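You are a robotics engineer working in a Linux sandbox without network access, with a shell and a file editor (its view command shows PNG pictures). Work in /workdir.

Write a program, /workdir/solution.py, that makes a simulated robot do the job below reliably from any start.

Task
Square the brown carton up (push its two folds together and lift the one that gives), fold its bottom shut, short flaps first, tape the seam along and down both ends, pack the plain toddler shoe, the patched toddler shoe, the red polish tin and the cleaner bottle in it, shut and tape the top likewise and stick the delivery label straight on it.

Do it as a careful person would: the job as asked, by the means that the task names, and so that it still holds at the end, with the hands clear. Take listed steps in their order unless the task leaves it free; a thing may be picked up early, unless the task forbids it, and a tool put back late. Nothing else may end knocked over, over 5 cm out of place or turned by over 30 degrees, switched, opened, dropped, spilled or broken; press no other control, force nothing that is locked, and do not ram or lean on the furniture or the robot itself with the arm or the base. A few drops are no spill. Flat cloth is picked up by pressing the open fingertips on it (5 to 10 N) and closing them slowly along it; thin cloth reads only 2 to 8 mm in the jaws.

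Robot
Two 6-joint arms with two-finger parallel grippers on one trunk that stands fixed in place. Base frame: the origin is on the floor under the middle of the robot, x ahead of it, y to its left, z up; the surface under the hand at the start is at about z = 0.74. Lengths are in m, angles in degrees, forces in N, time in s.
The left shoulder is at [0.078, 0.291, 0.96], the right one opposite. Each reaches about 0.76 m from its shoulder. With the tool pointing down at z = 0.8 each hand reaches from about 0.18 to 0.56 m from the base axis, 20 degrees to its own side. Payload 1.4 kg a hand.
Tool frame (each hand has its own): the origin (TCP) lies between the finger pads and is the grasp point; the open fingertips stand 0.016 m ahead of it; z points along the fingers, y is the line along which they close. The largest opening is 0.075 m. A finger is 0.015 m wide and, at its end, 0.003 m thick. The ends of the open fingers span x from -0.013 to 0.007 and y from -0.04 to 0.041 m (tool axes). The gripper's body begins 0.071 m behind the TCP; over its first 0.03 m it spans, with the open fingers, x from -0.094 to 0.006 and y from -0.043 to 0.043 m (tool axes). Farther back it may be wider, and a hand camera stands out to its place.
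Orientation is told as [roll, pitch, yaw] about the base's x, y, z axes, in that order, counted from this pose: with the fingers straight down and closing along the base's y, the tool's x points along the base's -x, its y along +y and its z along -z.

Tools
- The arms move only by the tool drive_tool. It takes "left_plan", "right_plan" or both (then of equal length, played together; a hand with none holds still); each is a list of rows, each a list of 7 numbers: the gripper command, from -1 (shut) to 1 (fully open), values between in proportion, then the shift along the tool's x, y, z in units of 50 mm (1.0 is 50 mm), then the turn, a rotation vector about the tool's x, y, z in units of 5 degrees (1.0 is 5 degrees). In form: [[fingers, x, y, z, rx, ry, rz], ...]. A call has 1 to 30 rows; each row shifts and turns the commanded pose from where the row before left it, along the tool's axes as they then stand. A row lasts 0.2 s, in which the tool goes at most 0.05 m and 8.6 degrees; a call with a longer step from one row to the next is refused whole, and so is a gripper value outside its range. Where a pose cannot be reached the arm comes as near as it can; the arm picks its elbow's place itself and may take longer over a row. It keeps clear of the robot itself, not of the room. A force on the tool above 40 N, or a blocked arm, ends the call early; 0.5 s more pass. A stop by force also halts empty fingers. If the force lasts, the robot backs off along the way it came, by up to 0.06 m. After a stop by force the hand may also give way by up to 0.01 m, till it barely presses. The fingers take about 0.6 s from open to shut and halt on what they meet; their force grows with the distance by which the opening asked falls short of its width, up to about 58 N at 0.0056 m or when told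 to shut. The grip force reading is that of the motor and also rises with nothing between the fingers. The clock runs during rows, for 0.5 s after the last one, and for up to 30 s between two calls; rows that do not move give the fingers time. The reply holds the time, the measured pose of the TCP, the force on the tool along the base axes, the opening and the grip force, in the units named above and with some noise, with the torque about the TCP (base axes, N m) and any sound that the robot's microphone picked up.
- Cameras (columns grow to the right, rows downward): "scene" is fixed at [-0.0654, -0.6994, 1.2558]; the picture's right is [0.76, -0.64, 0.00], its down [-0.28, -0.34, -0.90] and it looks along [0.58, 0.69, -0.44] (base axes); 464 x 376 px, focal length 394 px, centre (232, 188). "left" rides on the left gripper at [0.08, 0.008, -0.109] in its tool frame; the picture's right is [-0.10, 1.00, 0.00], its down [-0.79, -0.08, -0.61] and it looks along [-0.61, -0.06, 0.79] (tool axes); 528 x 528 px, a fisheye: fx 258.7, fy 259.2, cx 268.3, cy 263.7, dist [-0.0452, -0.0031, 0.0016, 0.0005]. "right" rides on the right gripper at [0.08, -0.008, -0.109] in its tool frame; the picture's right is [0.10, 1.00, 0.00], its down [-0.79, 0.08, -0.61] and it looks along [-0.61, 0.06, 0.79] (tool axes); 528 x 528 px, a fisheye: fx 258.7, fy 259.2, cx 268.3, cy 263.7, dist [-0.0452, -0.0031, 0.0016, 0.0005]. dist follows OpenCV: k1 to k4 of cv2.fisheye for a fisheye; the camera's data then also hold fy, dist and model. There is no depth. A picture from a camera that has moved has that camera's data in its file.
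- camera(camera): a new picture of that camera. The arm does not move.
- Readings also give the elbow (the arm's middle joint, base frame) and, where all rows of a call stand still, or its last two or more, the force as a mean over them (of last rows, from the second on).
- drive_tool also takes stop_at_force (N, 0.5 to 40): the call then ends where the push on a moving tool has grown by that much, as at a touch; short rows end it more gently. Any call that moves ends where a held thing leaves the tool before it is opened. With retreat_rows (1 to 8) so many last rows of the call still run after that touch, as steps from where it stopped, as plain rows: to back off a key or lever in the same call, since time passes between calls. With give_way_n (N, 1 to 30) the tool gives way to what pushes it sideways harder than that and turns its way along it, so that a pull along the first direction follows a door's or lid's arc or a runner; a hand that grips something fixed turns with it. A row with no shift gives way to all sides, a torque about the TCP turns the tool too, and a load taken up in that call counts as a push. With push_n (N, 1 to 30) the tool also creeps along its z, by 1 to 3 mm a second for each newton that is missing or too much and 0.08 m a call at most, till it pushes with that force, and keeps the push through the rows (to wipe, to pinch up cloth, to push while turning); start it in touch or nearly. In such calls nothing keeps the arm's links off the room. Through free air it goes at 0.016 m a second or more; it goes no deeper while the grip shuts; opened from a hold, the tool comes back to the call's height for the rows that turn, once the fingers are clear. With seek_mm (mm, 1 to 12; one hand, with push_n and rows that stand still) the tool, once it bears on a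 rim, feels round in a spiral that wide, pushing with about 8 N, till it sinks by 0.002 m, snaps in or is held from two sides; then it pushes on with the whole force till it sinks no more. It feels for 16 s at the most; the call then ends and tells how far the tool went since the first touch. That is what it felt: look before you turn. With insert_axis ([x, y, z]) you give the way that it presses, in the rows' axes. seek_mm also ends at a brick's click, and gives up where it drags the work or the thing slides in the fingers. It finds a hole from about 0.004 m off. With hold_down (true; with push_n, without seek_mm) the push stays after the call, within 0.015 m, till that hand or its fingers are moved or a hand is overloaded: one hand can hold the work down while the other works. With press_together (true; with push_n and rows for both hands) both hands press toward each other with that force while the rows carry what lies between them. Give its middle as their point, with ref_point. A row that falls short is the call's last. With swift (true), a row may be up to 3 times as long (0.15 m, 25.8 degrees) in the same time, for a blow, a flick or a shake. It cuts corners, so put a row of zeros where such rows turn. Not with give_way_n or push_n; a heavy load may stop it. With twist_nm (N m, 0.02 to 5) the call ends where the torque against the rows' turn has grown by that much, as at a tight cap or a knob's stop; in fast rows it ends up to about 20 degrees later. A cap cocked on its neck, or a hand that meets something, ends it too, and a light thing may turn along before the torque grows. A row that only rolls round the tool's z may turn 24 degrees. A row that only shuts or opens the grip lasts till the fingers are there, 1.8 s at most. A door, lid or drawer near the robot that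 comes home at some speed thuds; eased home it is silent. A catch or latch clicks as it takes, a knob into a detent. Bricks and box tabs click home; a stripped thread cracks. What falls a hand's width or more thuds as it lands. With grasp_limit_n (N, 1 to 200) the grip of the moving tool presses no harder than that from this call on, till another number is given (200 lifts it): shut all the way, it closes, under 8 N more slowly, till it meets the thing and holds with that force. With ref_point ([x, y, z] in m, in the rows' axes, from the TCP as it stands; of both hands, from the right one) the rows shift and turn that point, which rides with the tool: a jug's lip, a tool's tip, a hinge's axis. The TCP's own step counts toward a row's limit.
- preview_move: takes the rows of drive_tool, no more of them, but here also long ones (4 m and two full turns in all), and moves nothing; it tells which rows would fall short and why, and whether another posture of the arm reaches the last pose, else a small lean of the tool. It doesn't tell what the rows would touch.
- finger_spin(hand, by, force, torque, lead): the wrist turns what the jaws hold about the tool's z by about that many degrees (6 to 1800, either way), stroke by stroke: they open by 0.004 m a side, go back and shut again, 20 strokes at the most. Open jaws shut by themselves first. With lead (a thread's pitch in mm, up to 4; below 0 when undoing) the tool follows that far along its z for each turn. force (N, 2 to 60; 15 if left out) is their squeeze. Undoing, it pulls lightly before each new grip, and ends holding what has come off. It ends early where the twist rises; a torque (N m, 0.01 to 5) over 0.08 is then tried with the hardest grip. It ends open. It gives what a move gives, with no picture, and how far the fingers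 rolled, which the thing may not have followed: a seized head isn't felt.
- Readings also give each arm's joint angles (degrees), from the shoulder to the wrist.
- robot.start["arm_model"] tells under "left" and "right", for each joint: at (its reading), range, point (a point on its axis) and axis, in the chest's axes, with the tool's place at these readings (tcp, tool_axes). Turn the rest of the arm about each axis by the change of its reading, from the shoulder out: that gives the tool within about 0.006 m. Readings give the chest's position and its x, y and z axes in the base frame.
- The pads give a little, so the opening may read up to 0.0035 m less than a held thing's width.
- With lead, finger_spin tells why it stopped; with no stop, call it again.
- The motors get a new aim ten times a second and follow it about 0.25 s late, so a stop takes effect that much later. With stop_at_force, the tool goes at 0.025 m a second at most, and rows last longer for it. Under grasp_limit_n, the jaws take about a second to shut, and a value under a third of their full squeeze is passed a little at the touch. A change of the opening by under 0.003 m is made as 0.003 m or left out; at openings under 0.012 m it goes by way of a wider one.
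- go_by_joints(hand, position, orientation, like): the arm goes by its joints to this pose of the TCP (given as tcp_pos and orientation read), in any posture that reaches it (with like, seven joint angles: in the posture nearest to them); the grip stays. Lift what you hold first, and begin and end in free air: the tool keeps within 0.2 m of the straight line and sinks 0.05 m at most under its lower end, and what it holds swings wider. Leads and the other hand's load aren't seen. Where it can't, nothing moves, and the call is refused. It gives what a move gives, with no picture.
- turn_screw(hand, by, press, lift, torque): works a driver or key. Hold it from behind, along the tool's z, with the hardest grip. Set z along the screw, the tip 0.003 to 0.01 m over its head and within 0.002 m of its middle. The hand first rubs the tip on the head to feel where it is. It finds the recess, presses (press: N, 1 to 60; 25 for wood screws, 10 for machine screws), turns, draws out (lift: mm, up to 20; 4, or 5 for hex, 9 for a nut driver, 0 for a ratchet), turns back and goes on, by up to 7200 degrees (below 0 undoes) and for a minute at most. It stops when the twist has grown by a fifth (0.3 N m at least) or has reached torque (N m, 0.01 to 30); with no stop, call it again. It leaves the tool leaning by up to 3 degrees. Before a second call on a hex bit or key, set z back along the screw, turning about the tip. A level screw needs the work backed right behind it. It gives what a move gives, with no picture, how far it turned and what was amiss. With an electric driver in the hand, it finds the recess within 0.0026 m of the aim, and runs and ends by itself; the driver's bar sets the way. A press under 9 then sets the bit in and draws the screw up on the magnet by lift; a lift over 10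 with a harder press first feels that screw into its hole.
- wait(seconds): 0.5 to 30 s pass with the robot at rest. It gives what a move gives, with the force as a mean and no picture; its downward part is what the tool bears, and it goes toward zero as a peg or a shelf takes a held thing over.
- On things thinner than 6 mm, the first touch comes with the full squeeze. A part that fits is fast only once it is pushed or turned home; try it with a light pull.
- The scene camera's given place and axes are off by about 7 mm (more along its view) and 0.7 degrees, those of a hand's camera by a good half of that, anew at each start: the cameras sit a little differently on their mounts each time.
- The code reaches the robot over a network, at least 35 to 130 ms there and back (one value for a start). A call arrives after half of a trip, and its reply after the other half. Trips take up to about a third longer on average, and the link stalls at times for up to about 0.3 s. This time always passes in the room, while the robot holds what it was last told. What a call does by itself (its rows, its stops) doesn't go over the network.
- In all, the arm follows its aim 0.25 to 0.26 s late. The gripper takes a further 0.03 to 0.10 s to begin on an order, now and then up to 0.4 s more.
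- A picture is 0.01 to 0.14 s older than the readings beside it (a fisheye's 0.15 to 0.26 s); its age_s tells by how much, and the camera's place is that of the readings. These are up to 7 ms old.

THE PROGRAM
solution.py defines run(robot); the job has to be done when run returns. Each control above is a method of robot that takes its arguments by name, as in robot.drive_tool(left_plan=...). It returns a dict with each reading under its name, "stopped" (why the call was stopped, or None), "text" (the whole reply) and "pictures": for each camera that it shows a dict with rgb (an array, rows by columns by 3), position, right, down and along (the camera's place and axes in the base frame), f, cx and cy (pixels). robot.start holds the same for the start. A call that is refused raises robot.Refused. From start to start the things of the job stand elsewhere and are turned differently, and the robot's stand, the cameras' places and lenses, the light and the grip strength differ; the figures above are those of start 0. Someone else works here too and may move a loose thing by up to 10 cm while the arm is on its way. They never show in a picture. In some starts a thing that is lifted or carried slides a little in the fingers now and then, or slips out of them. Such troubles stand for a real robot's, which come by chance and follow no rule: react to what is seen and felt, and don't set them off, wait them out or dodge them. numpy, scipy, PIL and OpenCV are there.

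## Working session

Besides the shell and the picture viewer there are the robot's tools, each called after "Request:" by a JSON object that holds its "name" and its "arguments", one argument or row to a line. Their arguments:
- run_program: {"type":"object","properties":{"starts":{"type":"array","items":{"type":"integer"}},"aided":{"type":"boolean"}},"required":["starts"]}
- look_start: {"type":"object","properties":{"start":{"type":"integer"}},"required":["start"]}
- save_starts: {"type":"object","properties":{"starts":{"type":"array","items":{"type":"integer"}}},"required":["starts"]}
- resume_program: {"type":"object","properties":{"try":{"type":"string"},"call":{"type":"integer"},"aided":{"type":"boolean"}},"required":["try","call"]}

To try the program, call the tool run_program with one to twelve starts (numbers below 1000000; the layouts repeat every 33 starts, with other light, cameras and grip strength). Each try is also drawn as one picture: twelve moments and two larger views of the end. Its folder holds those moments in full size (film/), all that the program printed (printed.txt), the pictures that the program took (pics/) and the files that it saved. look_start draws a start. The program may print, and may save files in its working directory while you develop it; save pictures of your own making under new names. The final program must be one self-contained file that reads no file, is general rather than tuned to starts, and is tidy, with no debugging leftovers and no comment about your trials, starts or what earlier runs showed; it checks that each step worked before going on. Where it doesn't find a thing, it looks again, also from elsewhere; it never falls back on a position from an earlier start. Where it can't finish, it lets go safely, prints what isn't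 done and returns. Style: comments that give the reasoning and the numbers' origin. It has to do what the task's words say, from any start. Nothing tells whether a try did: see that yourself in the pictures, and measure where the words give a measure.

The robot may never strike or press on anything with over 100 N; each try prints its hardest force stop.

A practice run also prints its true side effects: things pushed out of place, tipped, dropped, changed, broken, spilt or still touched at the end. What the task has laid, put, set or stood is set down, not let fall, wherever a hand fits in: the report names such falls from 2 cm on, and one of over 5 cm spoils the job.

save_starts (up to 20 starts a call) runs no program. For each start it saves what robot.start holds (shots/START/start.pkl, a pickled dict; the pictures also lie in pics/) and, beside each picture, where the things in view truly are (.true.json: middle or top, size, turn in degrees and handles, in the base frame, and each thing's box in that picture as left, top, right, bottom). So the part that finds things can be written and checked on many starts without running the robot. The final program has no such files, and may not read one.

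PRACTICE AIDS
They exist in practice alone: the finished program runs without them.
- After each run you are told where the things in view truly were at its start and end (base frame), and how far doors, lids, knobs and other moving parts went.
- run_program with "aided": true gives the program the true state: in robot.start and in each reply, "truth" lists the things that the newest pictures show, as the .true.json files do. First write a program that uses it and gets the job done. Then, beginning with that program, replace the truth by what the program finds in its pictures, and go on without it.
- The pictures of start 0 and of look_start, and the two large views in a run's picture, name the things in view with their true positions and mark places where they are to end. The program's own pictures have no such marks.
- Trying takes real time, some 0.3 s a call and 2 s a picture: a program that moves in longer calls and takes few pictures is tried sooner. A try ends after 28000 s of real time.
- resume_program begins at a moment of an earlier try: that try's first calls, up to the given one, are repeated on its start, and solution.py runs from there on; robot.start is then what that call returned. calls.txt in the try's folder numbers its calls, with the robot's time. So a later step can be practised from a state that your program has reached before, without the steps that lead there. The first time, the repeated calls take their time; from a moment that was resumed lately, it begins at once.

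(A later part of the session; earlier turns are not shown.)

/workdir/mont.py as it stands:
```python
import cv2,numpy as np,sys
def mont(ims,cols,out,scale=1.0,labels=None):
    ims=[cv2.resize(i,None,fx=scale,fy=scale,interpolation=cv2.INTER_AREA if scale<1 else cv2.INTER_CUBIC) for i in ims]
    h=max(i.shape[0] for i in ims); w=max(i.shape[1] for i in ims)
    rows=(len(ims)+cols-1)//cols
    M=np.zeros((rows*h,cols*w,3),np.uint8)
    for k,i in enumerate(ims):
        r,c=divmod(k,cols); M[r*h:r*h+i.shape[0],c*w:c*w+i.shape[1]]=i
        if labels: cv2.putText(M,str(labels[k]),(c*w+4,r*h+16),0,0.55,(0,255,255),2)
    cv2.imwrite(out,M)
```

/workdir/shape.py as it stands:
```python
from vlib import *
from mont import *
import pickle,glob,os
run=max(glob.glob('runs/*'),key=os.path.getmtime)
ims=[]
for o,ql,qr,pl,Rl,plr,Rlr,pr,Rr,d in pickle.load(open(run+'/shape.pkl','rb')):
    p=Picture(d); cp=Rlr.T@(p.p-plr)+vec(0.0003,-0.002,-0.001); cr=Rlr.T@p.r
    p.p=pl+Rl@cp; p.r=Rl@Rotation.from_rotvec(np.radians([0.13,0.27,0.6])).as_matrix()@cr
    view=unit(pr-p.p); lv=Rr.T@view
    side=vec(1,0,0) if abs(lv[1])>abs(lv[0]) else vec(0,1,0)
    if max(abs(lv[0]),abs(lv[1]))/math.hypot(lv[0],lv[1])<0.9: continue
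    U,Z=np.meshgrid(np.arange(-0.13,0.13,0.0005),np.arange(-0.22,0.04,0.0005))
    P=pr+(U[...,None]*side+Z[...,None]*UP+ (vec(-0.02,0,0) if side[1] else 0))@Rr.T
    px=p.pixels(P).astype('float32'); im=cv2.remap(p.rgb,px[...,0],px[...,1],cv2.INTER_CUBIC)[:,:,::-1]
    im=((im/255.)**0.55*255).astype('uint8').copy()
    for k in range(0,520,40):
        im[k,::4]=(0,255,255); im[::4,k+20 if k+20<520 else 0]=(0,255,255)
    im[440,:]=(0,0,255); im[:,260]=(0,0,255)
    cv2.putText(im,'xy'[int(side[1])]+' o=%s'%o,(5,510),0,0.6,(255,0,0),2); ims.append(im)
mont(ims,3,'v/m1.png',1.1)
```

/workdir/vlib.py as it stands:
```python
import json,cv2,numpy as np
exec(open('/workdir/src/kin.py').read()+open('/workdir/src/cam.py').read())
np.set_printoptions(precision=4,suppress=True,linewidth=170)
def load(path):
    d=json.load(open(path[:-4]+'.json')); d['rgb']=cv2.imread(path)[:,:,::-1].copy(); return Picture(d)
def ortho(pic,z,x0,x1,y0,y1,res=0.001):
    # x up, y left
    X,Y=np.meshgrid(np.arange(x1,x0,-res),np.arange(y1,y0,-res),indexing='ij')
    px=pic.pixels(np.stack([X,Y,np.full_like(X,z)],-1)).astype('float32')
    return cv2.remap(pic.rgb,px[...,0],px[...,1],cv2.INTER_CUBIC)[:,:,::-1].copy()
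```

```bash
cd /workdir && cat src/shape.py src/dev.py src/expbase.py
```

```text
def line_of_balls(a, b, radius, step=None):
    count = 2 + int(np.linalg.norm(np.subtract(b, a)) / (step or radius))
    balls = np.full((count, 4), radius)
    balls[:, :3] = a + np.arange(count)[:, None] / (count - 1) * np.subtract(b, a)
    return balls


@functools.lru_cache
def finger_balls(opening):
    """The two fingers, as balls (x, y, z, radius) in the tool frame. Each is a wedge, measured in the pictures."""
    balls = []
    for z, back, front, thick in ((0.0145, -0.007, 0.0, 0.003), (0.007, -0.014, 0.001, 0.0045), (0.0, -0.021, 0.002, 0.006),
                                  (-0.01, -0.031, 0.004, 0.008), (-0.02, -0.041, 0.005, 0.011),
                                  (-0.03, -0.051, 0.006, 0.015), (-0.04, -0.062, 0.008, 0.02), (-0.053, -0.09, 0.01, 0.026)):
        for side in (-1, 1):
            y = side * (opening + thick) / 2
            balls.append(line_of_balls((back + thick / 2, y, z), (front - thick / 2, y, z), thick / 2, 0.012))
    return np.vstack(balls)


BODY_BALLS = np.vstack([line_of_balls((-0.088, y, -0.078), (-0.002, y, -0.078), 0.014, 0.018) for y in (-0.033, -0.011, 0.011, 0.033)]
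                       + [line_of_balls((-0.044, 0, -0.11), (-0.044, 0, -0.175), 0.03, 0.02),  # the gripper's motor
                          line_of_balls((-0.01, 0, -0.11), (0.07, 0, -0.12), 0.008, 0.015), [[0.08, 0, -0.12, 0.02]]])  # camera


def placed(pose, balls):
    return np.column_stack([pose.at(balls[:, :3]), balls[:, 3]])


def balls_at(hand, q, opening, held=np.zeros((0, 4))):
    """The arm from the elbow on, the hand and what it holds, at joint angles q, in the base frame."""
    (shoulder, elbow, pitch, wrist, tcp), r = arm_frames(hand, q)
    motor = wrist + 0.06 * cross(unit(wrist - pitch), unit(cross(UP, shoulder - arm_base(hand))))
    return np.vstack([placed(Pose(tcp, r), np.vstack([finger_balls(round(opening, 3)), BODY_BALLS, held])),
                      line_of_balls(elbow, pitch, 0.04), line_of_balls(pitch, motor, 0.033), line_of_balls(wrist, motor, 0.032)])


def hand_balls(hand, pose, opening, *held):
    return balls_at(hand, joints_for(hand, pose.p, pose.r), opening, *held)


def gap_between(a, b):
    return float(np.min(spatial.distance.cdist(a[:, :3], b[:, :3]) - a[:, 3:] - b[:, 3]))


def gap_to_block(balls, block, half):
    out = np.abs(block.local(balls[:, :3])) - half
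    return float(np.min(np.linalg.norm(np.maximum(out, 0), axis=1) + np.minimum(out.max(axis=1), 0) - balls[:, 3]))


# ---- development only ----
import pickle
np.set_printoptions(precision=4, suppress=True, linewidth=200)
LOG = open("log.txt", "w")
def log(*a):
    print(*a, file=LOG, flush=True)
JLOG = []; STATES = {}
def flat(x):
    if isinstance(x, Pose): return ("__pose", x.p, x.r, x.push)
    if isinstance(x, dict): return {k: flat(v) for k, v in x.items()}
    if isinstance(x, (list, tuple)): return type(x)(flat(v) for v in x)
    return x
def unflat(x):
    if isinstance(x, tuple) and len(x) == 4 and isinstance(x[0], str) and x[0] == "__pose": return Pose(*x[1:])
    if isinstance(x, dict): return {k: unflat(v) for k, v in x.items()}
    if isinstance(x, (list, tuple)): return type(x)(unflat(v) for v in x)
    return x
class Spy:
    verbose = True
    def __init__(s, robot):
        s.robot, s.start, s.Refused, s.n, s.truth, s.rig = robot, robot.start, robot.Refused, 0, {}, None
        s.note(robot.start)
    def note(s, r):
        s.now = {t["name"].replace("brown carton ", ""): t for t in r.get("truth") or []}
        s.truth.update(s.now)
    def angles(s):
        out = ""
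        for n, t in sorted(s.now.items()):
            if "now" in t and (abs(t["now"]) > 1 and n != "back wall"): out += " %s=%g" % ("".join(w[:2] if i == 0 else w[0] for i, w in enumerate(n.split())), t["now"])
        c = s.now.get("brown carton")
        if c: out += " C%s y%.0f t%.0f" % (c["centre"], c["yaw"], c["tilt"])
        return out
    def __getattr__(s, name):
        def call(**k):
            r = getattr(s.robot, name)(**k); s.n += 1; s.note(r)
            if name == "camera":
                log("#%d cam %s" % (s.n, k["camera"]), s.angles())
            else:
                if name == "wait": k = {"left_plan": 1, "right_plan": 1}
                t = "#%d t%.0f" % (s.n, r["clock"])
                for h in HANDS:
                    if h + "_plan" in k:
                        t += " %s%s F%s o%.0f" % (h[0].upper(), np.round(r[h + "_tcp_pos"], 3).tolist(), np.round(r[h + "_ft_force"]).astype(int).tolist(), r[h + "_opening"] * 1000)
                        if s.rig: t += " e%s" % np.round((r[h + "_tcp_pos"] - s.rig.aim[h].p) * 1000).astype(int).tolist()
                if s.rig:
                    for h in HANDS:
                        a = s.rig.aim[h]
                        JLOG.append((s.n, h, joints_for(h, a.p, a.r), np.delete(r[h + "_joint angles"], 2), r.get(h + "_mean force", r[h + "_ft_force"]), r[h + "_ft_torque"]))
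                    pickle.dump(JLOG, open("jlog.pkl", "wb"))
                    pass
                extra = [l for l in r["text"].split("\n") if not l.startswith(("clock", "left_", "right_", "chest", "left joints", "right joints", "truth"))]
                log(t, *[e[:110] for e in extra], s.angles() if s.verbose else "")
            if s.rig:
                STATES[s.n] = pickle.dumps(flat({**{k: v for k, v in s.rig.__dict__.items() if k not in ("robot", "reply")}, "_truth": s.truth}))
                pickle.dump(STATES, open("states.pkl", "wb"))
            return r
        return call
def save_state(name, **k):
    pickle.dump(k, open(name + ".pkl", "wb"))
def pointing(hand_yaw, lean_dir, lean, ahead=0):
    """fingers down at yaw, then the hand's body leans toward lean_dir by lean degrees"""
    return rot(np.cross(UP, lean_dir), lean) @ rot_z(hand_yaw) @ rot([0, 1, 0], -ahead) @ FINGERS_DOWN
def tip(p, R): return Pose(np.array(p) - 0.016 * R[:, 2] + 0.004 * R[:, 0], R)
def start0(robot):
    spy = Spy(robot); rig = Rig(spy); spy.rig = rig
    rig.offset = {"left": vec(0.2, 0.2, 0.2, 1.0, -0.33, -0.35), "right": vec(0.07, 0.1, 0.3, 1.9, 1.38, -1.2)}
    rig.goal = {h: rig.pose(h) for h in HANDS}
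    if RESUME:
        spy.n = RESUME[0]; rig.__dict__.update(unflat(pickle.loads(RESUME[1]))); spy.truth = {**rig.__dict__.pop('_truth', {}), **spy.truth}
    return spy, rig
def run(robot):
    spy, rig = start0(robot); rig.over = 0
    try: exp(spy, rig)
    except Trouble as t: log("TROUBLE", t)
    if rig.over: log("OVER", round(rig.over, 1))
def cs(a): return math.cos(math.radians(a)), math.sin(math.radians(a))
def carton_frame(spy):
    c = spy.truth["inside"]; e = vec(*cs(c["yaw"]), 0); f = np.cross(UP, e)
    mid = vec(c["top"][0], c["top"][1], 0.74) + 0.049*f
    return mid, e, f
ROLLER = vec(0.235, -0.035, 0)
def gun_pose(c, s, along, z, beta):
    u = -(s * cs(beta)[0] + UP * cs(beta)[1]); v = -(s * cs(beta)[1] - UP * cs(beta)[0])
    R = np.column_stack([u, v, np.cross(u, v)])
    return Pose(vec(c[0], c[1], 0) + s * along + UP * z - R @ ROLLER, R)
def gun_grip(flip, u0, gamma=0, w=0.0):
    z = vec(cs(gamma)[1], 0, -cs(gamma)[0]); x = vec(cs(gamma)[0], 0, cs(gamma)[1]) * (1 if flip else -1)
    return Pose((u0, 0, w), tool_axes(z, x))
L,W=.24,.17
def corners(c,yaw,th):
    e=vec(*cs(yaw),0); g=vec(*cs(yaw+th),0); c=vec(c[0],c[1],0)
    A=c-L/2*e-W/2*g
    return A,A+L*e,A+L*e+W*g,A+W*g,e,g
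def pinch(p,along,tilt,flip=-1):
    z=-UP*cs(tilt)[0]+along*cs(tilt)[1]
    return Pose(p,tool_axes(z,along*flip))
def standing(spy):
    c=spy.truth["brown carton"]; th=spy.now.get("left wall",spy.now.get("right wall"))["now"]
    return vec(*c["centre"][:2],0)+W/2*vec(*cs(c["yaw"]+th),0), c["yaw"], th
def touch(rig, h, way, dist, N=8):
    rig.move(speed=0.008, stop_at_force=N, **{h: rig.goal[h].shifted(way*dist)})
    log("touch", h, rig.pose(h).at(FINGERTIP))
def poke(p, inward, lean, ahead=0):
    """closed fingertips: lowest corner on p, body leaning away from inward"""
    z = -UP*cs(lean)[0] + inward*cs(lean)[1]
    R = tool_axes(z, -np.cross(UP, inward)*np.sign(np.cross(UP, inward)[0])) @ rot([0,1,0], -ahead)
    return Pose(p - R@FINGERTIP + UP*0.003*abs(cs(lean)[1]), R)
def wall_grip(hand, tau, toe, cam):
    """tool axes in the box frame (x forward, y left, z up): tau off the wall normal, toe below the horizontal"""
    n = vec(0,-SIDE[hand],0); t = vec(cs(toe)[0],0,-cs(toe)[1])
    return tool_axes(n*cs(tau)[0]+t*cs(tau)[1], n*cam)
GRIPS = {"left": (35, 28, -1), "right": (45, 10, 1)}
def on_wall(hand, box, at, gap=0.0, N=0.0, grips=GRIPS):
    tau, toe, cam = grips[hand]; R = wall_grip(hand, tau, toe, cam)
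    corner = vec(0.001 if cam > 0 else -0.008, 0, 0.016)
    return (box @ Pose(vec(at[0], (0.124+gap)*SIDE[hand], at[1]) - R@corner, R)).pressing(-N*SIDE[hand]*box.r[:,1])
def quarter(spy, rig, box, at, c1, yaw1, half, N=6):
    """box: level frame at the walls' middle; half: (forward, down) extents"""
    rig.fingers(left=0.06, right=0.06)
    rig.swing(**{h: on_wall(h, box, at, 0.04).shifted(0.10*UP) for h in HANDS})
    rig.move(speed=0.1, **{h: on_wall(h, box, at, 0.025) for h in HANDS}); rig.settle(*HANDS, times=1)
    rig.move(speed=0.03, rest=2, **{h: [on_wall(h, box, at), on_wall(h, box, at, 0, N)] for h in HANDS})
    spy.camera(camera="scene")
    yaw0 = heading(box.r[:,0]); path = []
    for s, lift in [(0, 0.015)]+[(s, 0.015) for s in np.linspace(0, 1, 10)[1:]]+[(1, 0.0)]:
        a = 90*s; p = box.p + (vec(*c1, 0)-box.p)*s
        p[2] = 0.74 + half[0]*cs(a)[1] + half[1]*cs(a)[0] + lift
        path.append(Pose(p, rot_z(yaw0+(yaw1-yaw0)*s) @ rot([0,1,0], a)))
    for part in (path[:6], path[6:11], path[11:]):
        rig.move(speed=0.06, spin=25, rest=2, **{h: [on_wall(h, b, at, 0, N) for b in part] for h in HANDS})
        spy.camera(camera="scene")
    rig.move(speed=0.04, **{h: [on_wall(h, path[-1], at), on_wall(h, path[-1], at, 0.04)] for h in HANDS})
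    spy.camera(camera="scene")
def flap_pinch(box, skew, cam, side=0.0, bend=0.0, depth=0.014):
    """box: x = tube axis away from the pinched end, z toward the pinched flap"""
    z = vec(cs(skew)[0], cs(skew)[1], 0); R = tool_axes(z, vec(0,cam,0))
    hinge = Pose((-0.0555, side, 0.087), rot([0,1,0], bend))
    return box @ hinge @ Pose((-0.085+depth, 0, 0), R)
def stand_up(spy, rig, box, c1, yaw1, foot=0.1405):
    h = "right"; G = lambda b, bend, depth=0.014: flap_pinch(b, -8, -1, 0, bend, depth)
    P0 = flap_pinch(box, -8, -1, 0, 0); P0 = Pose(P0.p, G(box, 15).r)
    rig.fingers(right=0.05)
    rig.travel(h, Pose(P0.at([0,0,-0.045]), P0.r)); rig.settle(h, times=1)
    rig.move(speed=0.06, right=P0); rig.fingers(right=0)
    rig.load[h] = (1.3, FINGERTIP)
    yaw0 = heading(box.r[:,0]); edge = vec(foot, 0, -0.089)
    p0 = box.at(edge); p1 = vec(*c1, 0.74) - rot_z(yaw1)@vec(0.089,0,0)
    def at(a, s, lift):
        R = rot_z(yaw0+(yaw1-yaw0)*s) @ rot([0,1,0], a)
        return Pose(p0+(p1-p0)*s+lift*UP-R@edge, R)
    steps = [(8,0,0,15),(25,0.2,0,15),(42,0.55,0.005,10),(56,0.9,0.015,3),(56,1,0.015,0),(58,1,0,0),(70,1,0,-4),(80,1,0,-9),(90,1,0,-15)]
    for a, s, lift, bend in steps:
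        P = G(at(a, s, lift), bend)
        if a >= 70: P = Pose(G(at(a, s, lift), 0).p, P.r)
        if a == 80: rig.fingers(right=0.012); rig.load[h] = (0, FINGERTIP)
        rig.move(speed=0.08, spin=25, right=P, rest=1)
    rig.fingers(right=0.04); rig.move(speed=0.08, right=Pose(P.at([0,0,-0.05]), P.r))
def on_flap(hinge, n, R, ang, r, gap=0.0, corner=vec(-0.008,0,0.016)):
    """tip corner on a flap's outer face; n: inward normal of its wall"""
    d = UP*cs(ang)[0]+n*cs(ang)[1]; out = UP*cs(ang)[1]-n*cs(ang)[0]
    return Pose(hinge+r*d+(0.004+gap)*out-R@corner, R)
def flap_axes(n, lean, ahead, cam=-1):
    g = np.cross(UP, n); g *= np.sign(g[0])
    t = -UP*cs(ahead)[0]+g*cs(ahead)[1]
    return tool_axes(t*cs(lean)[0]+n*cs(lean)[1], n*cam)
def lean_axes(e, g, le, lg, roll):
    """fingers down, pointing le toward e and lg toward g; ramp (-x) faces g turned by roll"""
    z = unit(-UP + e*math.tan(math.radians(le)) + g*math.tan(math.radians(lg)))
    return tool_axes(z, -(rot_z(roll)@g))
def box_now(spy):
    c = spy.truth["brown carton"]; s = -vec(*cs(c["yaw"]), 0)
    a, b = spy.truth["left wall"]["centre"], spy.truth["right wall"]["centre"]
    return vec(*c["centre"][:2], 0) + 0.0865*np.cross(s, UP), s
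def gaps(rig):
    log("   gap", round(gap_between(*[hand_balls(h, rig.goal[h], 0.06) for h in HANDS]), 3))
def tape(spy, rig, top, d, held=False):
    c, s = box_now(spy); r = 0.0125; f = np.cross(UP, s)
    R = tool_axes(-UP*cs(40)[0]-s*cs(40)[1], s)
    P = lambda al, dz, N=0: Pose(c+al*s+(top+dz)*UP-R@vec(0.001,0,0.016), R).pressing(-N*UP)
    g = gun_grip(1, 0.035, w=0.0); rig.point["right"] = g.local(ROLLER)
    def T(al, z, beta, push=(0,0)): return (gun_pose(c, s, al, top+z, beta) @ g).shifted(-d).pressing(push[0]*s-push[1]*UP)
    def go(*a, **k):
        rig.move(speed=0.025, spin=15, right=T(*a), **k); x = (rig.pose("right") @ g.inverse()).at(ROLLER)+d-c
        log("   ", np.round(a[:3],3), np.round(a[3:],1), "roller", np.round(1000*vec(x@s, x@f, x[2]-top)))
    rig.move(right=[T(-0.17, 0.0, 102), T(-0.16,-0.055,102)])
    go(-0.124-r,-0.055,102); go(-0.124-r,-0.055,102,(4.5,0)); go(-0.124-r,-0.015,102,(4.5,-2)); go(-0.124-r,-0.002,102,(4,-1))
    go(-0.133,0.007,100,(4,2)); go(-0.122,r,97,(2,5)); go(-0.10,r,92,(2,7))
    R2 = tool_axes(unit(-UP-0.9*s+0.67*f), rot_z(-20)@s)
    P2 = lambda dz, N=0: Pose(c+0.04*s-0.063*f+(top+dz)*UP-R2@vec(0.001,0,0.016), R2).pressing(-N*UP)
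    rig.move(speed=0.06, left=[P(0.01, 0.0, 8), P(0.01, 0.005, 0), P(0.02, 0.025, 0)]); rig.fingers(left=0)
    rig.move(speed=0.06, left=[P2(0.025), P2(0.0), P2(0, 13)])
    for al, beta in ((-0.05,78),(0.03,62),(0.10,48)): go(al,r,beta,(2,7)); gaps(rig)
    spy.camera(camera="scene")
    go(0.124, r, 42, (1, 6)); go(0.138, 0.004, 39, (0, 5)); go(0.140, -0.008, 37, (0, 3)); go(0.1365, -0.010, 37, (-5, 2))
    go(0.1365, -0.03, 37, (-5, 2)); go(0.1365, -0.055, 37, (-5, 2)); gaps(rig); spy.camera(camera="scene")
    for be in (44, 50, 56): go(0.1365, -0.055, be, (-5, 0))
    go(0.1365, -0.055, 50); go(0.17, -0.05, 50); gaps(rig)
    rig.move(speed=0.06, left=[P2(0.0), P2(0.03), P2(0.03).shifted(0.12*s-0.10*f)])
    rig.move(right=[T(0.18,0.04,55), T(0.0,0.05,70), T(-0.15,0.05,90)])
    RB = tool_axes(-s*cs(40)[0]-UP*cs(40)[1], s); rig.swing(left=Pose(c+0.22*s+(top+0.0)*UP, RB)); rig.fingers(left=0.075)
    spy.camera(camera="scene"); spy.camera(camera="left")
```

```bash
cd /workdir && cat src/stages.py; cat src/exp.py; cat go.py build.sh lg.sh dry.py
```

```text
def level(c, hd):
    return Pose((c[0], c[1], TABLE_Z), rot_z(hd))


def tipped(p, r, corner=FINGERTIP):
    return Pose(p - r @ corner, r)


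def margin(hand, poses):
    return min(joint_margin(hand, p.p, p.r) for p in poses)


def carton_block(rig, box, height):
    rig.blocks["carton"] = (box @ Pose((0, 0, height / 2)), vec(0.124, 0.089, height / 2))


def parked(h):
    return tool_pose(h, vec(-10, -10, 75, 70, 90, 0))


RAMP_END, EDGE_END = vec(-0.008, 0, 0.016), vec(0.001, 0, 0.016)


def fold_short(spy, rig, box, hinge_z, deep=150):
    s, g = box.r[:, 0], -box.r[:, 1]
    n = {h: -SIDE[h] * s for h in HANDS}
    hinge = {h: box.at((0.12 * SIDE[h], -0.008, hinge_z)) for h in HANDS}

    def at(h, a, skew, push=0.0):
        lean = np.interp(a, [0, 15, 30, 60, 90, 120, 135, 150, 165], [12, 14, 18, 27, 30, 27, 23, 17, 8])
        r = flap_axes(n[h], lean, np.interp(a, [0, 30, 60, 90, 150], [40, 40, 33, 24, 18])) @ rot_z(skew)
        corner = RAMP_END + (EDGE_END - RAMP_END) * np.interp(a, [100, 125], [0, 1])
        pose = on_flap(hinge[h], n[h], r, a, np.interp(a, [90, 120], [0.064, 0.058]), np.interp(a, [0, 15, 30], [0.010, 0.006, 0]), corner)
        return pose.pressing(push * (n[h] * cs(a)[0] - UP * cs(a)[1]))

    def angle(h):
        d = rig.pose(h).at(EDGE_END) - hinge[h]
        return math.degrees(math.atan2(d @ n[h], d[2])) + 4
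    skew = {h: max((0, 10, 20, 30, -10), key=lambda k: min(12, margin(h, [at(h, a, k) for a in (0, 60, 90, 150)]))) for h in HANDS}
    log("skew", skew)
    rig.fingers(left=0, right=0)
    carton_block(rig, box, hinge_z + 0.09)
    for h in HANDS: rig.travel(h, at(h, 0, skew[h]).shifted(-0.03 * n[h] + 0.01 * UP))
    rig.settle(*HANDS, times=1)
    for part in (((0, 0), (15, 0), (30, 1)), ((45, 2), (60, 3), (75, 3), (90, 3)), ((105, 3), (120, 3), (135, 3)), ((deep - 5, 3),)):
        rig.move(speed=0.03, rest=2, **{h: [at(h, a, skew[h], push) for a, push in part] for h in HANDS})
        log("   angles", [round(angle(h)) for h in HANDS])
    aim = {h: deep - 5 for h in HANDS}
    for _ in range(3):
        short = deep - np.mean([angle(h) for h in HANDS])
        if short < 1.5: break
        aim = {h: aim[h] + min(short, 6) for h in HANDS}
        rig.move(speed=0.03, rest=2, **{h: at(h, aim[h], skew[h], 3) for h in HANDS})
        log("   angles", [round(angle(h)) for h in HANDS])
    spy.wait(seconds=15)
    rig.move(speed=0.06, **{h: [at(h, a, skew[h]) for a in (135, 120, 105, 90, 70)] + [at(h, 45, skew[h]).shifted(0.065 * UP - 0.05 * n[h])] for h in HANDS})


def shift_carton(spy, rig, box, to, height):
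    def grip(b, ahead):
        return b @ Pose((0, 0.086, height - 0.022), tool_axes(vec(-cs(ahead)[1], 0, -cs(ahead)[0]), vec(1, 0, 0)))
    ahead = max((0, 10, 20, 30, -10), key=lambda k: min(12, margin("right", [grip(b, k).shifted(z * UP) for b in (box, to) for z in (0, 0.05)])))
    log("shift", ahead, margin("right", [grip(b, ahead).shifted(z * UP) for b in (box, to) for z in (0, 0.05)]))
    carton_block(rig, box, height); rig.fingers(right=0.05)
    rig.travel("right", grip(box, ahead).shifted(0.05 * UP)); rig.move(speed=0.08, right=grip(box, ahead)); rig.settle("right", times=1); rig.fingers(right=0)
    rig.move(speed=0.05, spin=20, right=[grip(box, ahead).shifted(0.005 * UP), grip(to, ahead).shifted(0.005 * UP)]); rig.settle("right", times=1)
    rig.move(speed=0.05, right=grip(to, ahead)); rig.fingers(right=0.04); rig.move(speed=0.08, right=grip(to, ahead).shifted(0.05 * UP))
    carton_block(rig, to, height)


def hold_axes(box, lean=48):
    return box.r @ tool_axes(vec(-cs(lean)[1], 0, -cs(lean)[0]), vec(1, 0, 0))


def hold_pose(box, top, up=0.0, push=0.0):
    return tipped(box.at((0.015, 0, top + up)), hold_axes(box), EDGE_END).pressing(-push * UP)


def fold_long(spy, rig, box, hinge_z):
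    s, f, top = box.r[:, 0], box.r[:, 1], hinge_z + 0.002
    slanted = box.r @ rot(vec(1, 0, 0), 12) @ hold_axes(Pose((0, 0, 0)), 56)

    def at(h, a, out=0.0, push=0.0):
        n = f * SIDE[h]
        r, corner = (slanted, EDGE_END) if h == "left" else (box.r @ leaning(-90, 46), RAMP_END)
        hinge = box.at((np.interp(a, [60, 90], [0, 0.015 if h == "left" else -0.03]), -0.085 * SIDE[h], hinge_z))
        pose = on_flap(hinge, n, r, a, 0.064, np.interp(a, [0, 30, 90], [0.004, 0.001, -0.002]) + out, corner)
        return pose.pressing(push * (n * cs(a)[0] - UP * cs(a)[1]))

    def angles():
        tips = [box.local(rig.pose(h).at(c)) for h, c in zip(HANDS, (EDGE_END, RAMP_END))]
        return [round(math.degrees(math.atan2(0.085 - abs(t[1]), t[2] - hinge_z)) + 2) for t in tips]
    log("long margins", {h: [round(margin(h, [at(h, a)])) for a in (0, 45, 90)] for h in HANDS}, [round(gap_between(*[hand_balls(h, at(h, a), 0.07 * (h == "right")) for h in HANDS]), 3) for a in (0,45,60,75,90)])
    carton_block(rig, box, hinge_z + 0.086); rig.fingers(left=0, right=0.07)
    for h in HANDS: rig.travel(h, at(h, 0, 0.03))
    rig.move(speed=0.08, **{h: at(h, 0, 0.012) for h in HANDS}); rig.settle(*HANDS, times=1)
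    for part in (((0, 0), (4, 2), (15, 5)), ((30, 6),), ((45, 6),), ((60, 6),), ((75, 6), (90, 7))):
        rig.move(speed=0.03, rest=2, **{h: [at(h, a, 0, push) for a, push in part] for h in HANDS}); log("   angles", angles())
    log("   tips", [np.round(1000 * (box.local(rig.pose(h).at(c)) - top * UP)) for h, c in zip(HANDS, (EDGE_END, RAMP_END))])
    rig.grip["right"] = -1.0
    rig.move(speed=0.04, right=at("right", 90, 0, 7).shifted(-0.03 * s))
    rig.move(speed=0.04, left=hold_pose(box, top, 0.003, 4).shifted(-0.031 * f))
    for share in (0.33, 0.66, 1.0):
        rig.grip["left"] = 0.062 * share / 0.0375 - 1
        rig.move(speed=0.06, left=hold_pose(box, top, 0.003, 4).shifted(-0.031 * (1 - share) * f))
    rig.move(speed=0.04, left=hold_pose(box, top, 0, 16), rest=2)
    rig.move(speed=0.06, right=at("right", 90, 0.03).shifted(-0.04 * s))
    carton_block(rig, box, top)


GUN_BALLS = np.vstack([line_of_balls((-0.055, 0, 0), (0.07, 0, 0), 0.017), line_of_balls((0.07, 0, 0), (0.222, -0.03, 0), 0.027, 0.02),
                       [(0.12 + 0.035 * cs(a)[0], 0.025 + 0.035 * cs(a)[1], w, 0.02) for a in range(0, 360, 40) for w in (-0.01, 0.01)]])


def take_gun(spy, rig):
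    G = Pose((0.38, -0.574, 0.769), rot_z(10)); g = gun_grip(0, 0.0, w=0.002)
    rig.fingers(right=0.06)
    rig.travel("right", (G @ g).shifted(0.08 * UP)); rig.move(speed=0.08, right=G @ g); rig.fingers(right=0)
    G2 = Pose((0.385, -0.61, 0.769), rot_z(35))
    rig.move(speed=0.08, right=[(G @ g).shifted(0.025 * UP), (G2 @ g).shifted(0.025 * UP), (G2 @ g).shifted(0.001 * UP)])
    rig.fingers(right=0.06); rig.move(right=(G2 @ g).shifted(0.1 * UP))
    spy.camera(camera="right")
    t = spy.truth.get("red tape gun"); G2 = Pose(t["handles"][0], rot_z(t["yaw"])) if t and abs(t["yaw"]-35)<12 else G2
    retake_gun(spy, rig, G2)
    return G2


def retake_gun(spy, rig, G2):
    g = gun_grip(1, 0.035, w=0.0); rig.fingers(right=0.06)
    rig.travel("right", (G2 @ g).shifted(0.1 * UP)); rig.move(speed=0.08, right=(G2 @ g).shifted(0.03*UP)); rig.settle("right", times=1)
    rig.move(speed=0.08, right=G2 @ g); rig.fingers(right=0)
    rig.load["right"] = (4.5, g.local([0.11, 0.015, 0])); rig.point["right"] = g.local(ROLLER); rig.held["right"] = placed(g.inverse(), GUN_BALLS)
    spy.camera(camera="right")
    rig.move(speed=0.1, right=(G2 @ g).shifted(0.13 * UP))


def lay_gun(spy, rig, G2):
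    g = gun_grip(1, 0.035, w=0.0)
    rig.travel("right", (G2 @ g).shifted(0.13 * UP), speed=0.15); rig.move(speed=0.08, right=(G2 @ g).shifted(0.02 * UP))
    rig.load["right"] = (0, FINGERTIP); rig.point["right"] = FINGERTIP; rig.held["right"] = np.zeros((0, 4))
    rig.move(speed=0.03, right=G2 @ g, rest=2); rig.fingers(right=0.06); rig.move(right=(G2 @ g).shifted(0.1 * UP))


def tape_seam(spy, rig, box, top):
    s, f, r, wall = box.r[:, 0], box.r[:, 1], 0.0125, 0.124
    g = gun_grip(1, 0.035, w=0.0)

    def at(along, up, beta, push=(0, 0)):
        return (gun_pose(box.p, s, along, TABLE_Z + top + up, beta) @ g).pressing(push[0] * s - push[1] * UP)

    def go(*steps, speed=0.025):
        rig.move(speed=speed, spin=15, rest=1, right=[at(*step) for step in steps])
        x = box.local((rig.pose("right") @ g.inverse()).at(ROLLER)) - top * UP
        log("   ", np.round(steps[-1][:3], 3), "roller", np.round(1000 * x))
        return x[0], x[2]
    rig.travel("right", at(-wall - r - 0.035, -0.06, 102), speed=0.15); rig.settle("right", times=1); spy.camera(camera="right")
    go((-wall - r, -0.06, 102), (-wall - r, -0.06, 102, (7, 0)))
    near, up = go((-wall - r, -0.02, 102, (7, -2)))
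    for rise in np.arange(-0.015, 0.035, 0.005):
        along, up = go((-wall - r, rise, 102, (5, -2)))
        if along > near + 0.007: break
    along, lid = go((near + 0.018, up + 0.002, 98, (2, 1)), (near + 0.028, up - 0.002, 95, (2, 5)), (near + 0.036, up - 0.002, 92, (2, 7)))
    r2 = box.r @ tool_axes(vec(-1.25, 0.78, -1), rot_z(8) @ vec(1, 0, 0))
    side = lambda dz, push=0: tipped(box.at((0.055, -0.063, top + dz)), r2, EDGE_END).pressing(-push * UP)
    log("side margin", margin("left", [side(0), side(0.025)]))
    rig.move(speed=0.06, left=[hold_pose(box, top, 0, 6), hold_pose(box, top, 0.025)]); rig.fingers(left=0)
    rig.move(speed=0.06, left=[side(0.025), side(0.0), side(0, 14)])
    far = near + 2 * (wall + r)
    along, lid = go((-0.05, lid, 78, (2, 7)), (0.03, lid, 62, (2, 7)), (far - 0.045, lid, 50, (2, 7))); gaps(rig)
    for out in np.arange(-0.035, 0.02, 0.005):
        along, up = go((far + out, lid, 45, (1, 6)))
        if up < lid - 0.004: break
    far = along - 0.002
    go((far + 0.002, lid - 0.012, 38, (0, 3)), (far, lid - 0.018, 36, (-3, 2)), (far, lid - 0.02, 35, (-8, 2)))
    go((far, lid - 0.04, 35, (-8, 2))); go((far, lid - 0.07, 35, (-8, 2))); gaps(rig)
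    for be in (42, 48, 54): go((far, lid - 0.07, be, (-6, 0)))
    go((far, lid - 0.07, 50), (far + 0.037, lid - 0.065, 50)); gaps(rig)
    rig.move(speed=0.06, left=[side(0.0), side(0.03)])
    rig.travel("left", parked("left"))


def true_box(spy):
    if "Fake" in type(spy.robot).__name__: return level(*spy.expect)
    spy.camera(camera="scene")
    c, yaw, th = standing(spy)
    hd = wrap(yaw + 180)
    if "back wall" in spy.now and "brown carton" in spy.now: c = (vec(*spy.now["back wall"]["centre"]) + vec(*spy.now["brown carton"]["centre"])) / 2
    log("box", np.round(c[:2], 3), hd, th)
    return level(c, hd)


def tip_over(spy, rig, box, lying, squeeze=8):
    """lying: level frame under the edge that it rolls on"""
    def pad(h, b, gap):
        n = -SIDE[h] * b.r[:, 0]
        lean, ahead = (0.85, 0.25) if h == "left" else (0.75, 1.0)
        r = rot_z(-0.35 * (heading(b.r[:, 0]) - 90)) @ tool_axes(n * lean - UP - b.r[:, 1] * ahead, b.r[:, 1])
        corner = max((vec(x, -0.0375 * np.sign(r[:, 1] @ n), 0.016) for x in (-0.008, 0.001)), key=lambda c: r @ c @ n)
        return tipped(b.p - n * (0.124 + gap), r, corner)
    far, high = 0.089 + 0.066, 0.199 - 0.022

    def at(a, lift):
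        place = lying @ Pose((0, far * cs(max(a, 50))[0] - high * cs(max(a, 50))[1], 0))
        return (box @ Pose((0, 0.066, 0))).toward(place, min(a / 45, 1)).shifted((high * cs(a)[0] + far * cs(a)[1] + lift) * UP)
    way = [at(a, np.interp(a, [0, 20, 45, 55, 90], [0, 0.004, 0.008, 0, 0])) for a in (0, 10, 20, 30, 40, 45, 50, 55, 62, 70, 80, 90)]
    log("grip", [[round(margin(h, [pad(h, b, 0)])) for b in way] for h in HANDS])

    def go(*steps, speed=0.05):
        rig.move(speed=speed, spin=25, rest=2, **{h: [pad(h, b, gap).pressing(-push * SIDE[h] * b.r[:, 0]) for b, gap, push in steps] for h in HANDS})
    carton_block(rig, box, 0.199)
    rig.fingers(left=0.075, right=0.075)
    for h in HANDS: rig.travel(h, pad(h, way[0], 0.025).shifted(0.015 * UP))
    rig.move(speed=0.05, **{h: pad(h, way[0], 0.015) for h in HANDS}); rig.settle(*HANDS, times=1)
    go((way[0], 0, 0), (way[0], 0, squeeze), speed=0.03)
    for part in (way[1:4], way[4:7], way[7:10], way[10:]):
        go(*[(b, 0, squeeze) for b in part]); spy.camera(camera="scene")
    go((way[-1], 0, 0), (way[-1].shifted(0.015 * UP), 0.03, 0), speed=0.04)
    rig.blocks["carton"] = (lying @ Pose((0, -0.0995, 0.089)), vec(0.124, 0.0995, 0.089))


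CAMERA = {h: Pose((0.08, 0.008 * SIDE[h], -0.109), np.column_stack([unit((-0.1 * SIDE[h], 1, 0)), unit((-0.79, -0.08 * SIDE[h], -0.61)), unit((-0.61, -0.06 * SIDE[h], 0.79))])) for h in HANDS}


def view_pose(h, target, dist, down=70, swing=0.0, up_in_picture=12):
    """hand pose whose camera sees the target from dist away, along a ray `down` degrees below the horizontal"""
    out = rot_z(swing) @ unit((target - arm_base(h)) * vec(1, 1, 0))
    ray = out * cs(down)[0] - UP * cs(down)[1]
    pitch = down - up_in_picture + 37.6
    r = tool_axes(out * cs(pitch)[0] - UP * cs(pitch)[1], -out * cs(pitch)[1] - UP * cs(pitch)[0])
    return Pose(target - dist * ray - r @ CAMERA[h].p, r)


def leaning(direction, lean):
    """fingers down, then pointing `lean` degrees toward the direction that the ramp faces"""
    return rot_z(direction) @ rot(vec(0, 1, 0), -lean) @ FINGERS_DOWN


GOODS = {"plain toddler shoe": (vec(0.072, 0.028, 0.021), 0.026), "patched toddler shoe": (vec(0.072, 0.028, 0.021), 0.026),
         "red polish tin": (vec(0.029, 0.029, 0.012), 0.02), "cleaner bottle": (vec(0.019, 0.019, 0.0445), 0.045)}


def true_good(spy, name):
    t = spy.truth[name]
    return Pose((*t["centre"][:2], TABLE_Z), rot_z(t["yaw"] + 90))


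def good_block(rig, name, pose):
    half = GOODS[name][0]
    rig.blocks[name] = (pose.shifted(half[2] * UP), half)


def room(rig, hand, pose, opening, skip=()):
    if joint_margin(hand, pose.p, pose.r) < 0: return -1
    balls = hand_balls(hand, pose, opening)
    return min(gap_to_block(balls, *b) for n, b in rig.blocks.items() if n not in skip)


def good_balls(name):
    half = GOODS[name][0]
    r = min(half[1], half[2])
    return np.vstack([line_of_balls((r - half[0], y, z), (half[0] - r, y, z), r) for y in (r - half[1], half[1] - r) for z in (r, 2 * half[2] - r)])


def fetch(spy, rig, name, to):
    h, at = "left", true_good(spy, name)
    half, height = GOODS[name]
    options = []
    for lean in range(0, 75, 10):
        for turn in ((0,) if "shoe" in name else range(-90, 91, 15)):
            src = at if "shoe" in name else Pose(at.p, rot_z(heading(at.p - arm_base(h)) + turn))
            grip = tipped(vec(0, 0, height), leaning(0, lean), vec(-0.009, 0, 0))
            if "shoe" in name: grip = tipped(vec(-0.03, 0.017, 0.028), leaning(0, lean))
            dst = to if "shoe" in name else Pose(to.p, rot_z(heading(to.p - arm_base(h))))
            poses = [(p @ grip).shifted(z * UP) for p in (src, dst) for z in (0, 0.06)]
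            m = margin(h, poses)
            if m > 0: options.append((min(m, 10) + 500 * min(0.02, *(room(rig, h, p, 0.075, (name, "table")) for p in poses)) - 0.02 * lean - 0.02 * abs(turn), lean, turn, src, dst, grip))
    score, lean, turn, src, dst, grip = max(options, key=lambda o: o[0])
    log("fetch", name, round(score, 1), lean, turn)
    opening = 0.03 if "shoe" in name else 0.075
    rig.fingers(left=opening)
    rig.travel(h, (src @ grip).shifted(0.06 * UP)); rig.settle(h, times=1)
    rig.move(speed=0.06, left=src @ grip); rig.fingers(left=0, grasp_limit_n=20, rows=6)
    del rig.blocks[name]; rig.held[h] = placed(grip.inverse(), good_balls(name))
    rig.move(speed=0.08, left=(src @ grip).shifted(0.06 * UP))
    rig.travel(h, (dst @ grip).shifted(0.05 * UP)); rig.settle(h, times=1)
    rig.move(speed=0.05, rest=1, left=dst @ grip); rig.fingers(left=opening); rig.held[h] = np.zeros((0, 4))
    rig.move(speed=0.08, left=(dst @ grip).shifted(0.07 * UP)); good_block(rig, name, dst)
    rig.travel(h, parked(h))


def put_in(spy, rig, name, box, src, grip, way, opening):
    """way: poses of the hand in the box frame, from above the flaps down to the floor"""
    h = "right"
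    rig.fingers(right=0.075 if "shoe" not in name else 0.03)
    out = -(src @ grip).r[:, 2] * 0.03 + 0.03 * UP
    rig.travel(h, (src @ grip).shifted(out)); rig.settle(h, times=1)
    rig.move(speed=0.05, right=src @ grip); rig.fingers(right=0, grasp_limit_n=20, rows=6)
    del rig.blocks[name]; rig.held[h] = placed(grip.inverse(), good_balls(name))
    rig.move(speed=0.08, right=(src @ grip).shifted(0.06 * UP)); spy.camera(camera=h); show(spy, name, rig.pose(h) @ grip.inverse())
    way = [box @ p for p in way]
    log("   margins", [round(margin(h, [p])) for p in way])
    rig.travel(h, way[0], speed=0.15); rig.settle(h, times=1); spy.camera(camera=h)
    rig.move(speed=0.06, right=way[1:-1])
    rig.move(speed=0.03, rest=1, right=way[-1]); spy.camera(camera=h); show(spy, name, box)
    rig.fingers(right=opening); rig.held[h] = np.zeros((0, 4))
    rig.move(speed=0.08, right=[way[-1].shifted(-0.025 * way[-1].r[:, 2]), *way[1::-1]]); spy.camera(camera=h); show(spy, name, box)


def show(spy, name, frame):
    t = spy.truth[name]
    log("   ", name, np.round(1000 * frame.local(t["centre"])), round(wrap(t["yaw"] + 90 - heading(frame.r[:, 0]))), t.get("tilt"))
def exp(spy, rig):
    fake = "Fake" in type(spy.robot).__name__
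    def look(h):
        if not fake: spy.camera(camera=h)
    def lab():
        t = spy.truth["delivery label"]; log("    label", np.round(1000 * box.local(t["centre"])), round(wrap(t["yaw"] + 90 - heading(s))), t.get("tilt"))
    spy.verbose = False
    box = level((0.442, -0.179), 130); top = 0.116; s, f = box.r[:, 0], box.r[:, 1]; carton_block(rig, box, top)
    for sw, tg in ((-50, -0.124), (50, 0.124)):
        h = "right" if tg < 0 else "left"
        rig.travel(h, view_pose(h, box.at((tg, 0, 0.08)), 0.24, 45, 55 if tg < 0 else 0)); look(h); rig.travel(h, parked(h))
    L = Pose((0.565, 0.185, 0.815), rot_z(0))
    def flat_axes(pitch): return tool_axes(vec(cs(pitch)[0], 0, -cs(pitch)[1]), vec(0, 1, 0))
    G = L @ tipped(vec(-0.057 + 0.018, 0, 0), flat_axes(22))
    rig.blocks["goods"] = (Pose((0.45,0.0,0.76)), vec(0.12,0.08,0.025)); rig.blocks["feeder"] = (Pose((0.58,0.185,0.777)), vec(0.07,0.055,0.04))
    rig.fingers(left=0.024, right=0); rig.travel("left", G.shifted(vec(-0.04,0,0))); rig.settle("left")
    rig.move(speed=0.04, left=G); rig.settle("left", times=1); rig.fingers(left=0, rows=6)
    rig.move(speed=0.04, left=[G.shifted(vec(-0.02,0,0.005)), G.shifted(vec(-0.05,0,0.015)), G.shifted(vec(-0.10,0,0.05))]); look("left")
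    F = 0.043
    def hold(al, up, pitch): return box @ Pose((al, F, top + up), rot_z(180)) @ tipped(vec(0, 0, 0), flat_axes(pitch))
    def press(al, up, push=0, side=0): return (box @ tipped(vec(al, F + side, top + up), leaning(-48, 36), EDGE_END)).pressing(-push * UP)
    log([round(margin("left", [hold(0.039, u, p)])) for u, p in ((0.1, 15), (0.05, 12), (0.02, 15), (0.012, 22))], [round(margin("right", [press(a, 0.0)])) for a in (-0.06, 0.06)],
        gap_between(hand_balls("left", hold(0.039, 0.015, 20), 0), hand_balls("right", press(0.0, 0), 0)))
    rig.travel("right", view_pose("right", box.at((0, F, top + 0.03)), 0.2, 45, -15))
    rig.travel("left", hold(0.036, 0.10, 15)); rig.settle("left", times=1); look("right"); look("left"); lab()
    for al, up, pitch in ((0.032, 0.06, 14), (0.034, 0.04, 14), (0.038, 0.025, 16), (0.039, 0.015, 22)):
        rig.move(speed=0.03, rest=2, left=hold(al, up, pitch)); look("right"); lab()
    rig.travel("right", press(-0.045, 0.03)); rig.move(speed=0.04, right=[press(-0.045, 0), press(-0.045, 0, 6), press(-0.02, 0, 6)]); look("right"); lab()
    rig.fingers(left=0.016); look("left"); lab()
    rig.move(speed=0.04, left=[hold(0.07, 0.015, 22), hold(0.13, 0.04, 22)]); look("left"); lab()
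    rig.move(speed=0.04, right=[press(0.055, 0, 6), press(0.055, 0.02)]); look("left"); lab()
    for side in (-0.026, 0.026):
        rig.move(speed=0.05, right=[press(-0.05, 0.02, 0, side), press(-0.05, 0, 0, side), press(-0.05, 0, 6, side), press(0.052, 0, 6, side), press(0.052, 0.02, 0, side)])
    rig.travel("left", parked("left")); rig.travel("right", view_pose("right", box.at((0, 0, top)), 0.22, 70)); look("right"); lab(); rig.travel("right", parked("right"))
# go.py [run call]: build the experiment (optionally resuming) and dry-run it
import sys,glob,pickle,subprocess
R=None
if len(sys.argv)>1:
    run=glob.glob('runs/'+sys.argv[1]+'*')[0]; n=int(sys.argv[2]); S=pickle.load(open(run+'/states.pkl','rb'))
    R=(n,S[max(k for k in S if k<=n)])
open('src/resume.py','w').write('RESUME = %r\n'%(R,))
subprocess.run('./build.sh src/resume.py src/expbase.py src/stages.py src/exp.py; python3 dry.py || echo \"(\" > solution.py; grep OVER /tmp/dry/log.txt; if grep TROUBLE /tmp/dry/log.txt; then echo \"(\" > solution.py; fi',shell=True)
#!/bin/bash
cd /workdir; cat src/kin.py src/cam.py src/rig.py src/shape.py src/dev.py "$@" > solution.py; python3 -m py_compile solution.py
#!/bin/bash
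# lg.sh [from] [to]: compact log of the last run
r=$(ls -d runs/* | tail -n 1); echo $r
sed -E 's/ t[0-9]+ / /; s/ (ba|fr|le|ri)tf=-?[0-9]\.[0-9]//g; s/ riw=[0-9.]+//; s/, /,/g; s/\[0\./[./g; s/,0\./,./g; s/,-0\./,-./g; s/  +/ /g; s/ t90$//; s/heard: //' $r/log.txt | awk -v a=${1:-0} -v b=${2:-9999} '/^#/{n=substr($1,2)+0} n>=a&&n<=b' | grep -vE "${X:-^zzz}" | cut -c1-${W:-170}
# dry-run against an ideal kinematic robot (checks reach and row limits only)
import pickle,sys,os,numpy as np,copy,glob
src=open('/workdir/solution.py').read()
start=pickle.load(open('/workdir/shots/0/start.pkl','rb'))
import json
start['truth']=sum([ (lambda j: j if isinstance(j,list) else j.get('things',[]))(json.load(open(f))) for f in glob.glob('/workdir/shots/0/**/*.true.json',recursive=True)],[])
os.makedirs('/tmp/dry',exist_ok=True); os.chdir('/tmp/dry')
ns={}; exec(compile(src,'/workdir/solution.py','exec'),ns); K=type('K',(),{k:staticmethod(v) if callable(v) and not isinstance(v,type) else v for k,v in ns.items() if not k.startswith('__')})
class Fake:
    class Refused(Exception): pass
    def __init__(s): s.start=start; s.r=dict(start); s.r['text']=''; s.r['stopped']=None; s.P={h:K.Pose(start[h+'_tcp_pos'],K.from_rpy(start[h+'_orientation'])) for h in K.HANDS}; s.n=0
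    def camera(s,**k): return s.r
    def wait(s,**k): return s.r
    def drive_tool(s,**k):
        s.r=dict(s.r); s.n+=1
        for h in K.HANDS:
            for row in k.get(h+'_plan',[]):
                row=np.array(row); assert np.linalg.norm(row[1:4])<=1 and np.linalg.norm(row[4:])<=8.6/5,row
                s.P[h]=s.P[h]@K.Pose(row[1:4]*0.05,K.Rotation.from_rotvec(np.radians(row[4:]*5)).as_matrix()); s.r[h+'_opening']=(row[0]+1)*0.0375
            s.r[h+'_tcp_pos']=s.P[h].p; s.r[h+'_orientation']=K.to_rpy(s.P[h].r); s.r[h+'_joint angles']=np.insert(K.joints_for(h,s.P[h].p,s.P[h].r),2,0)
        return s.r
if ns.get('RESUME'):
    st=ns['unflat'](pickle.loads(ns['RESUME'][1]))
    for h in K.HANDS: start[h+'_tcp_pos']=st['aim'][h].p; start[h+'_orientation']=K.to_rpy(st['aim'][h].r)
    start['truth']=list(st.get('_truth',{}).values())
f=Fake(); ns['run'](f); print('dry ok',f.n)
```

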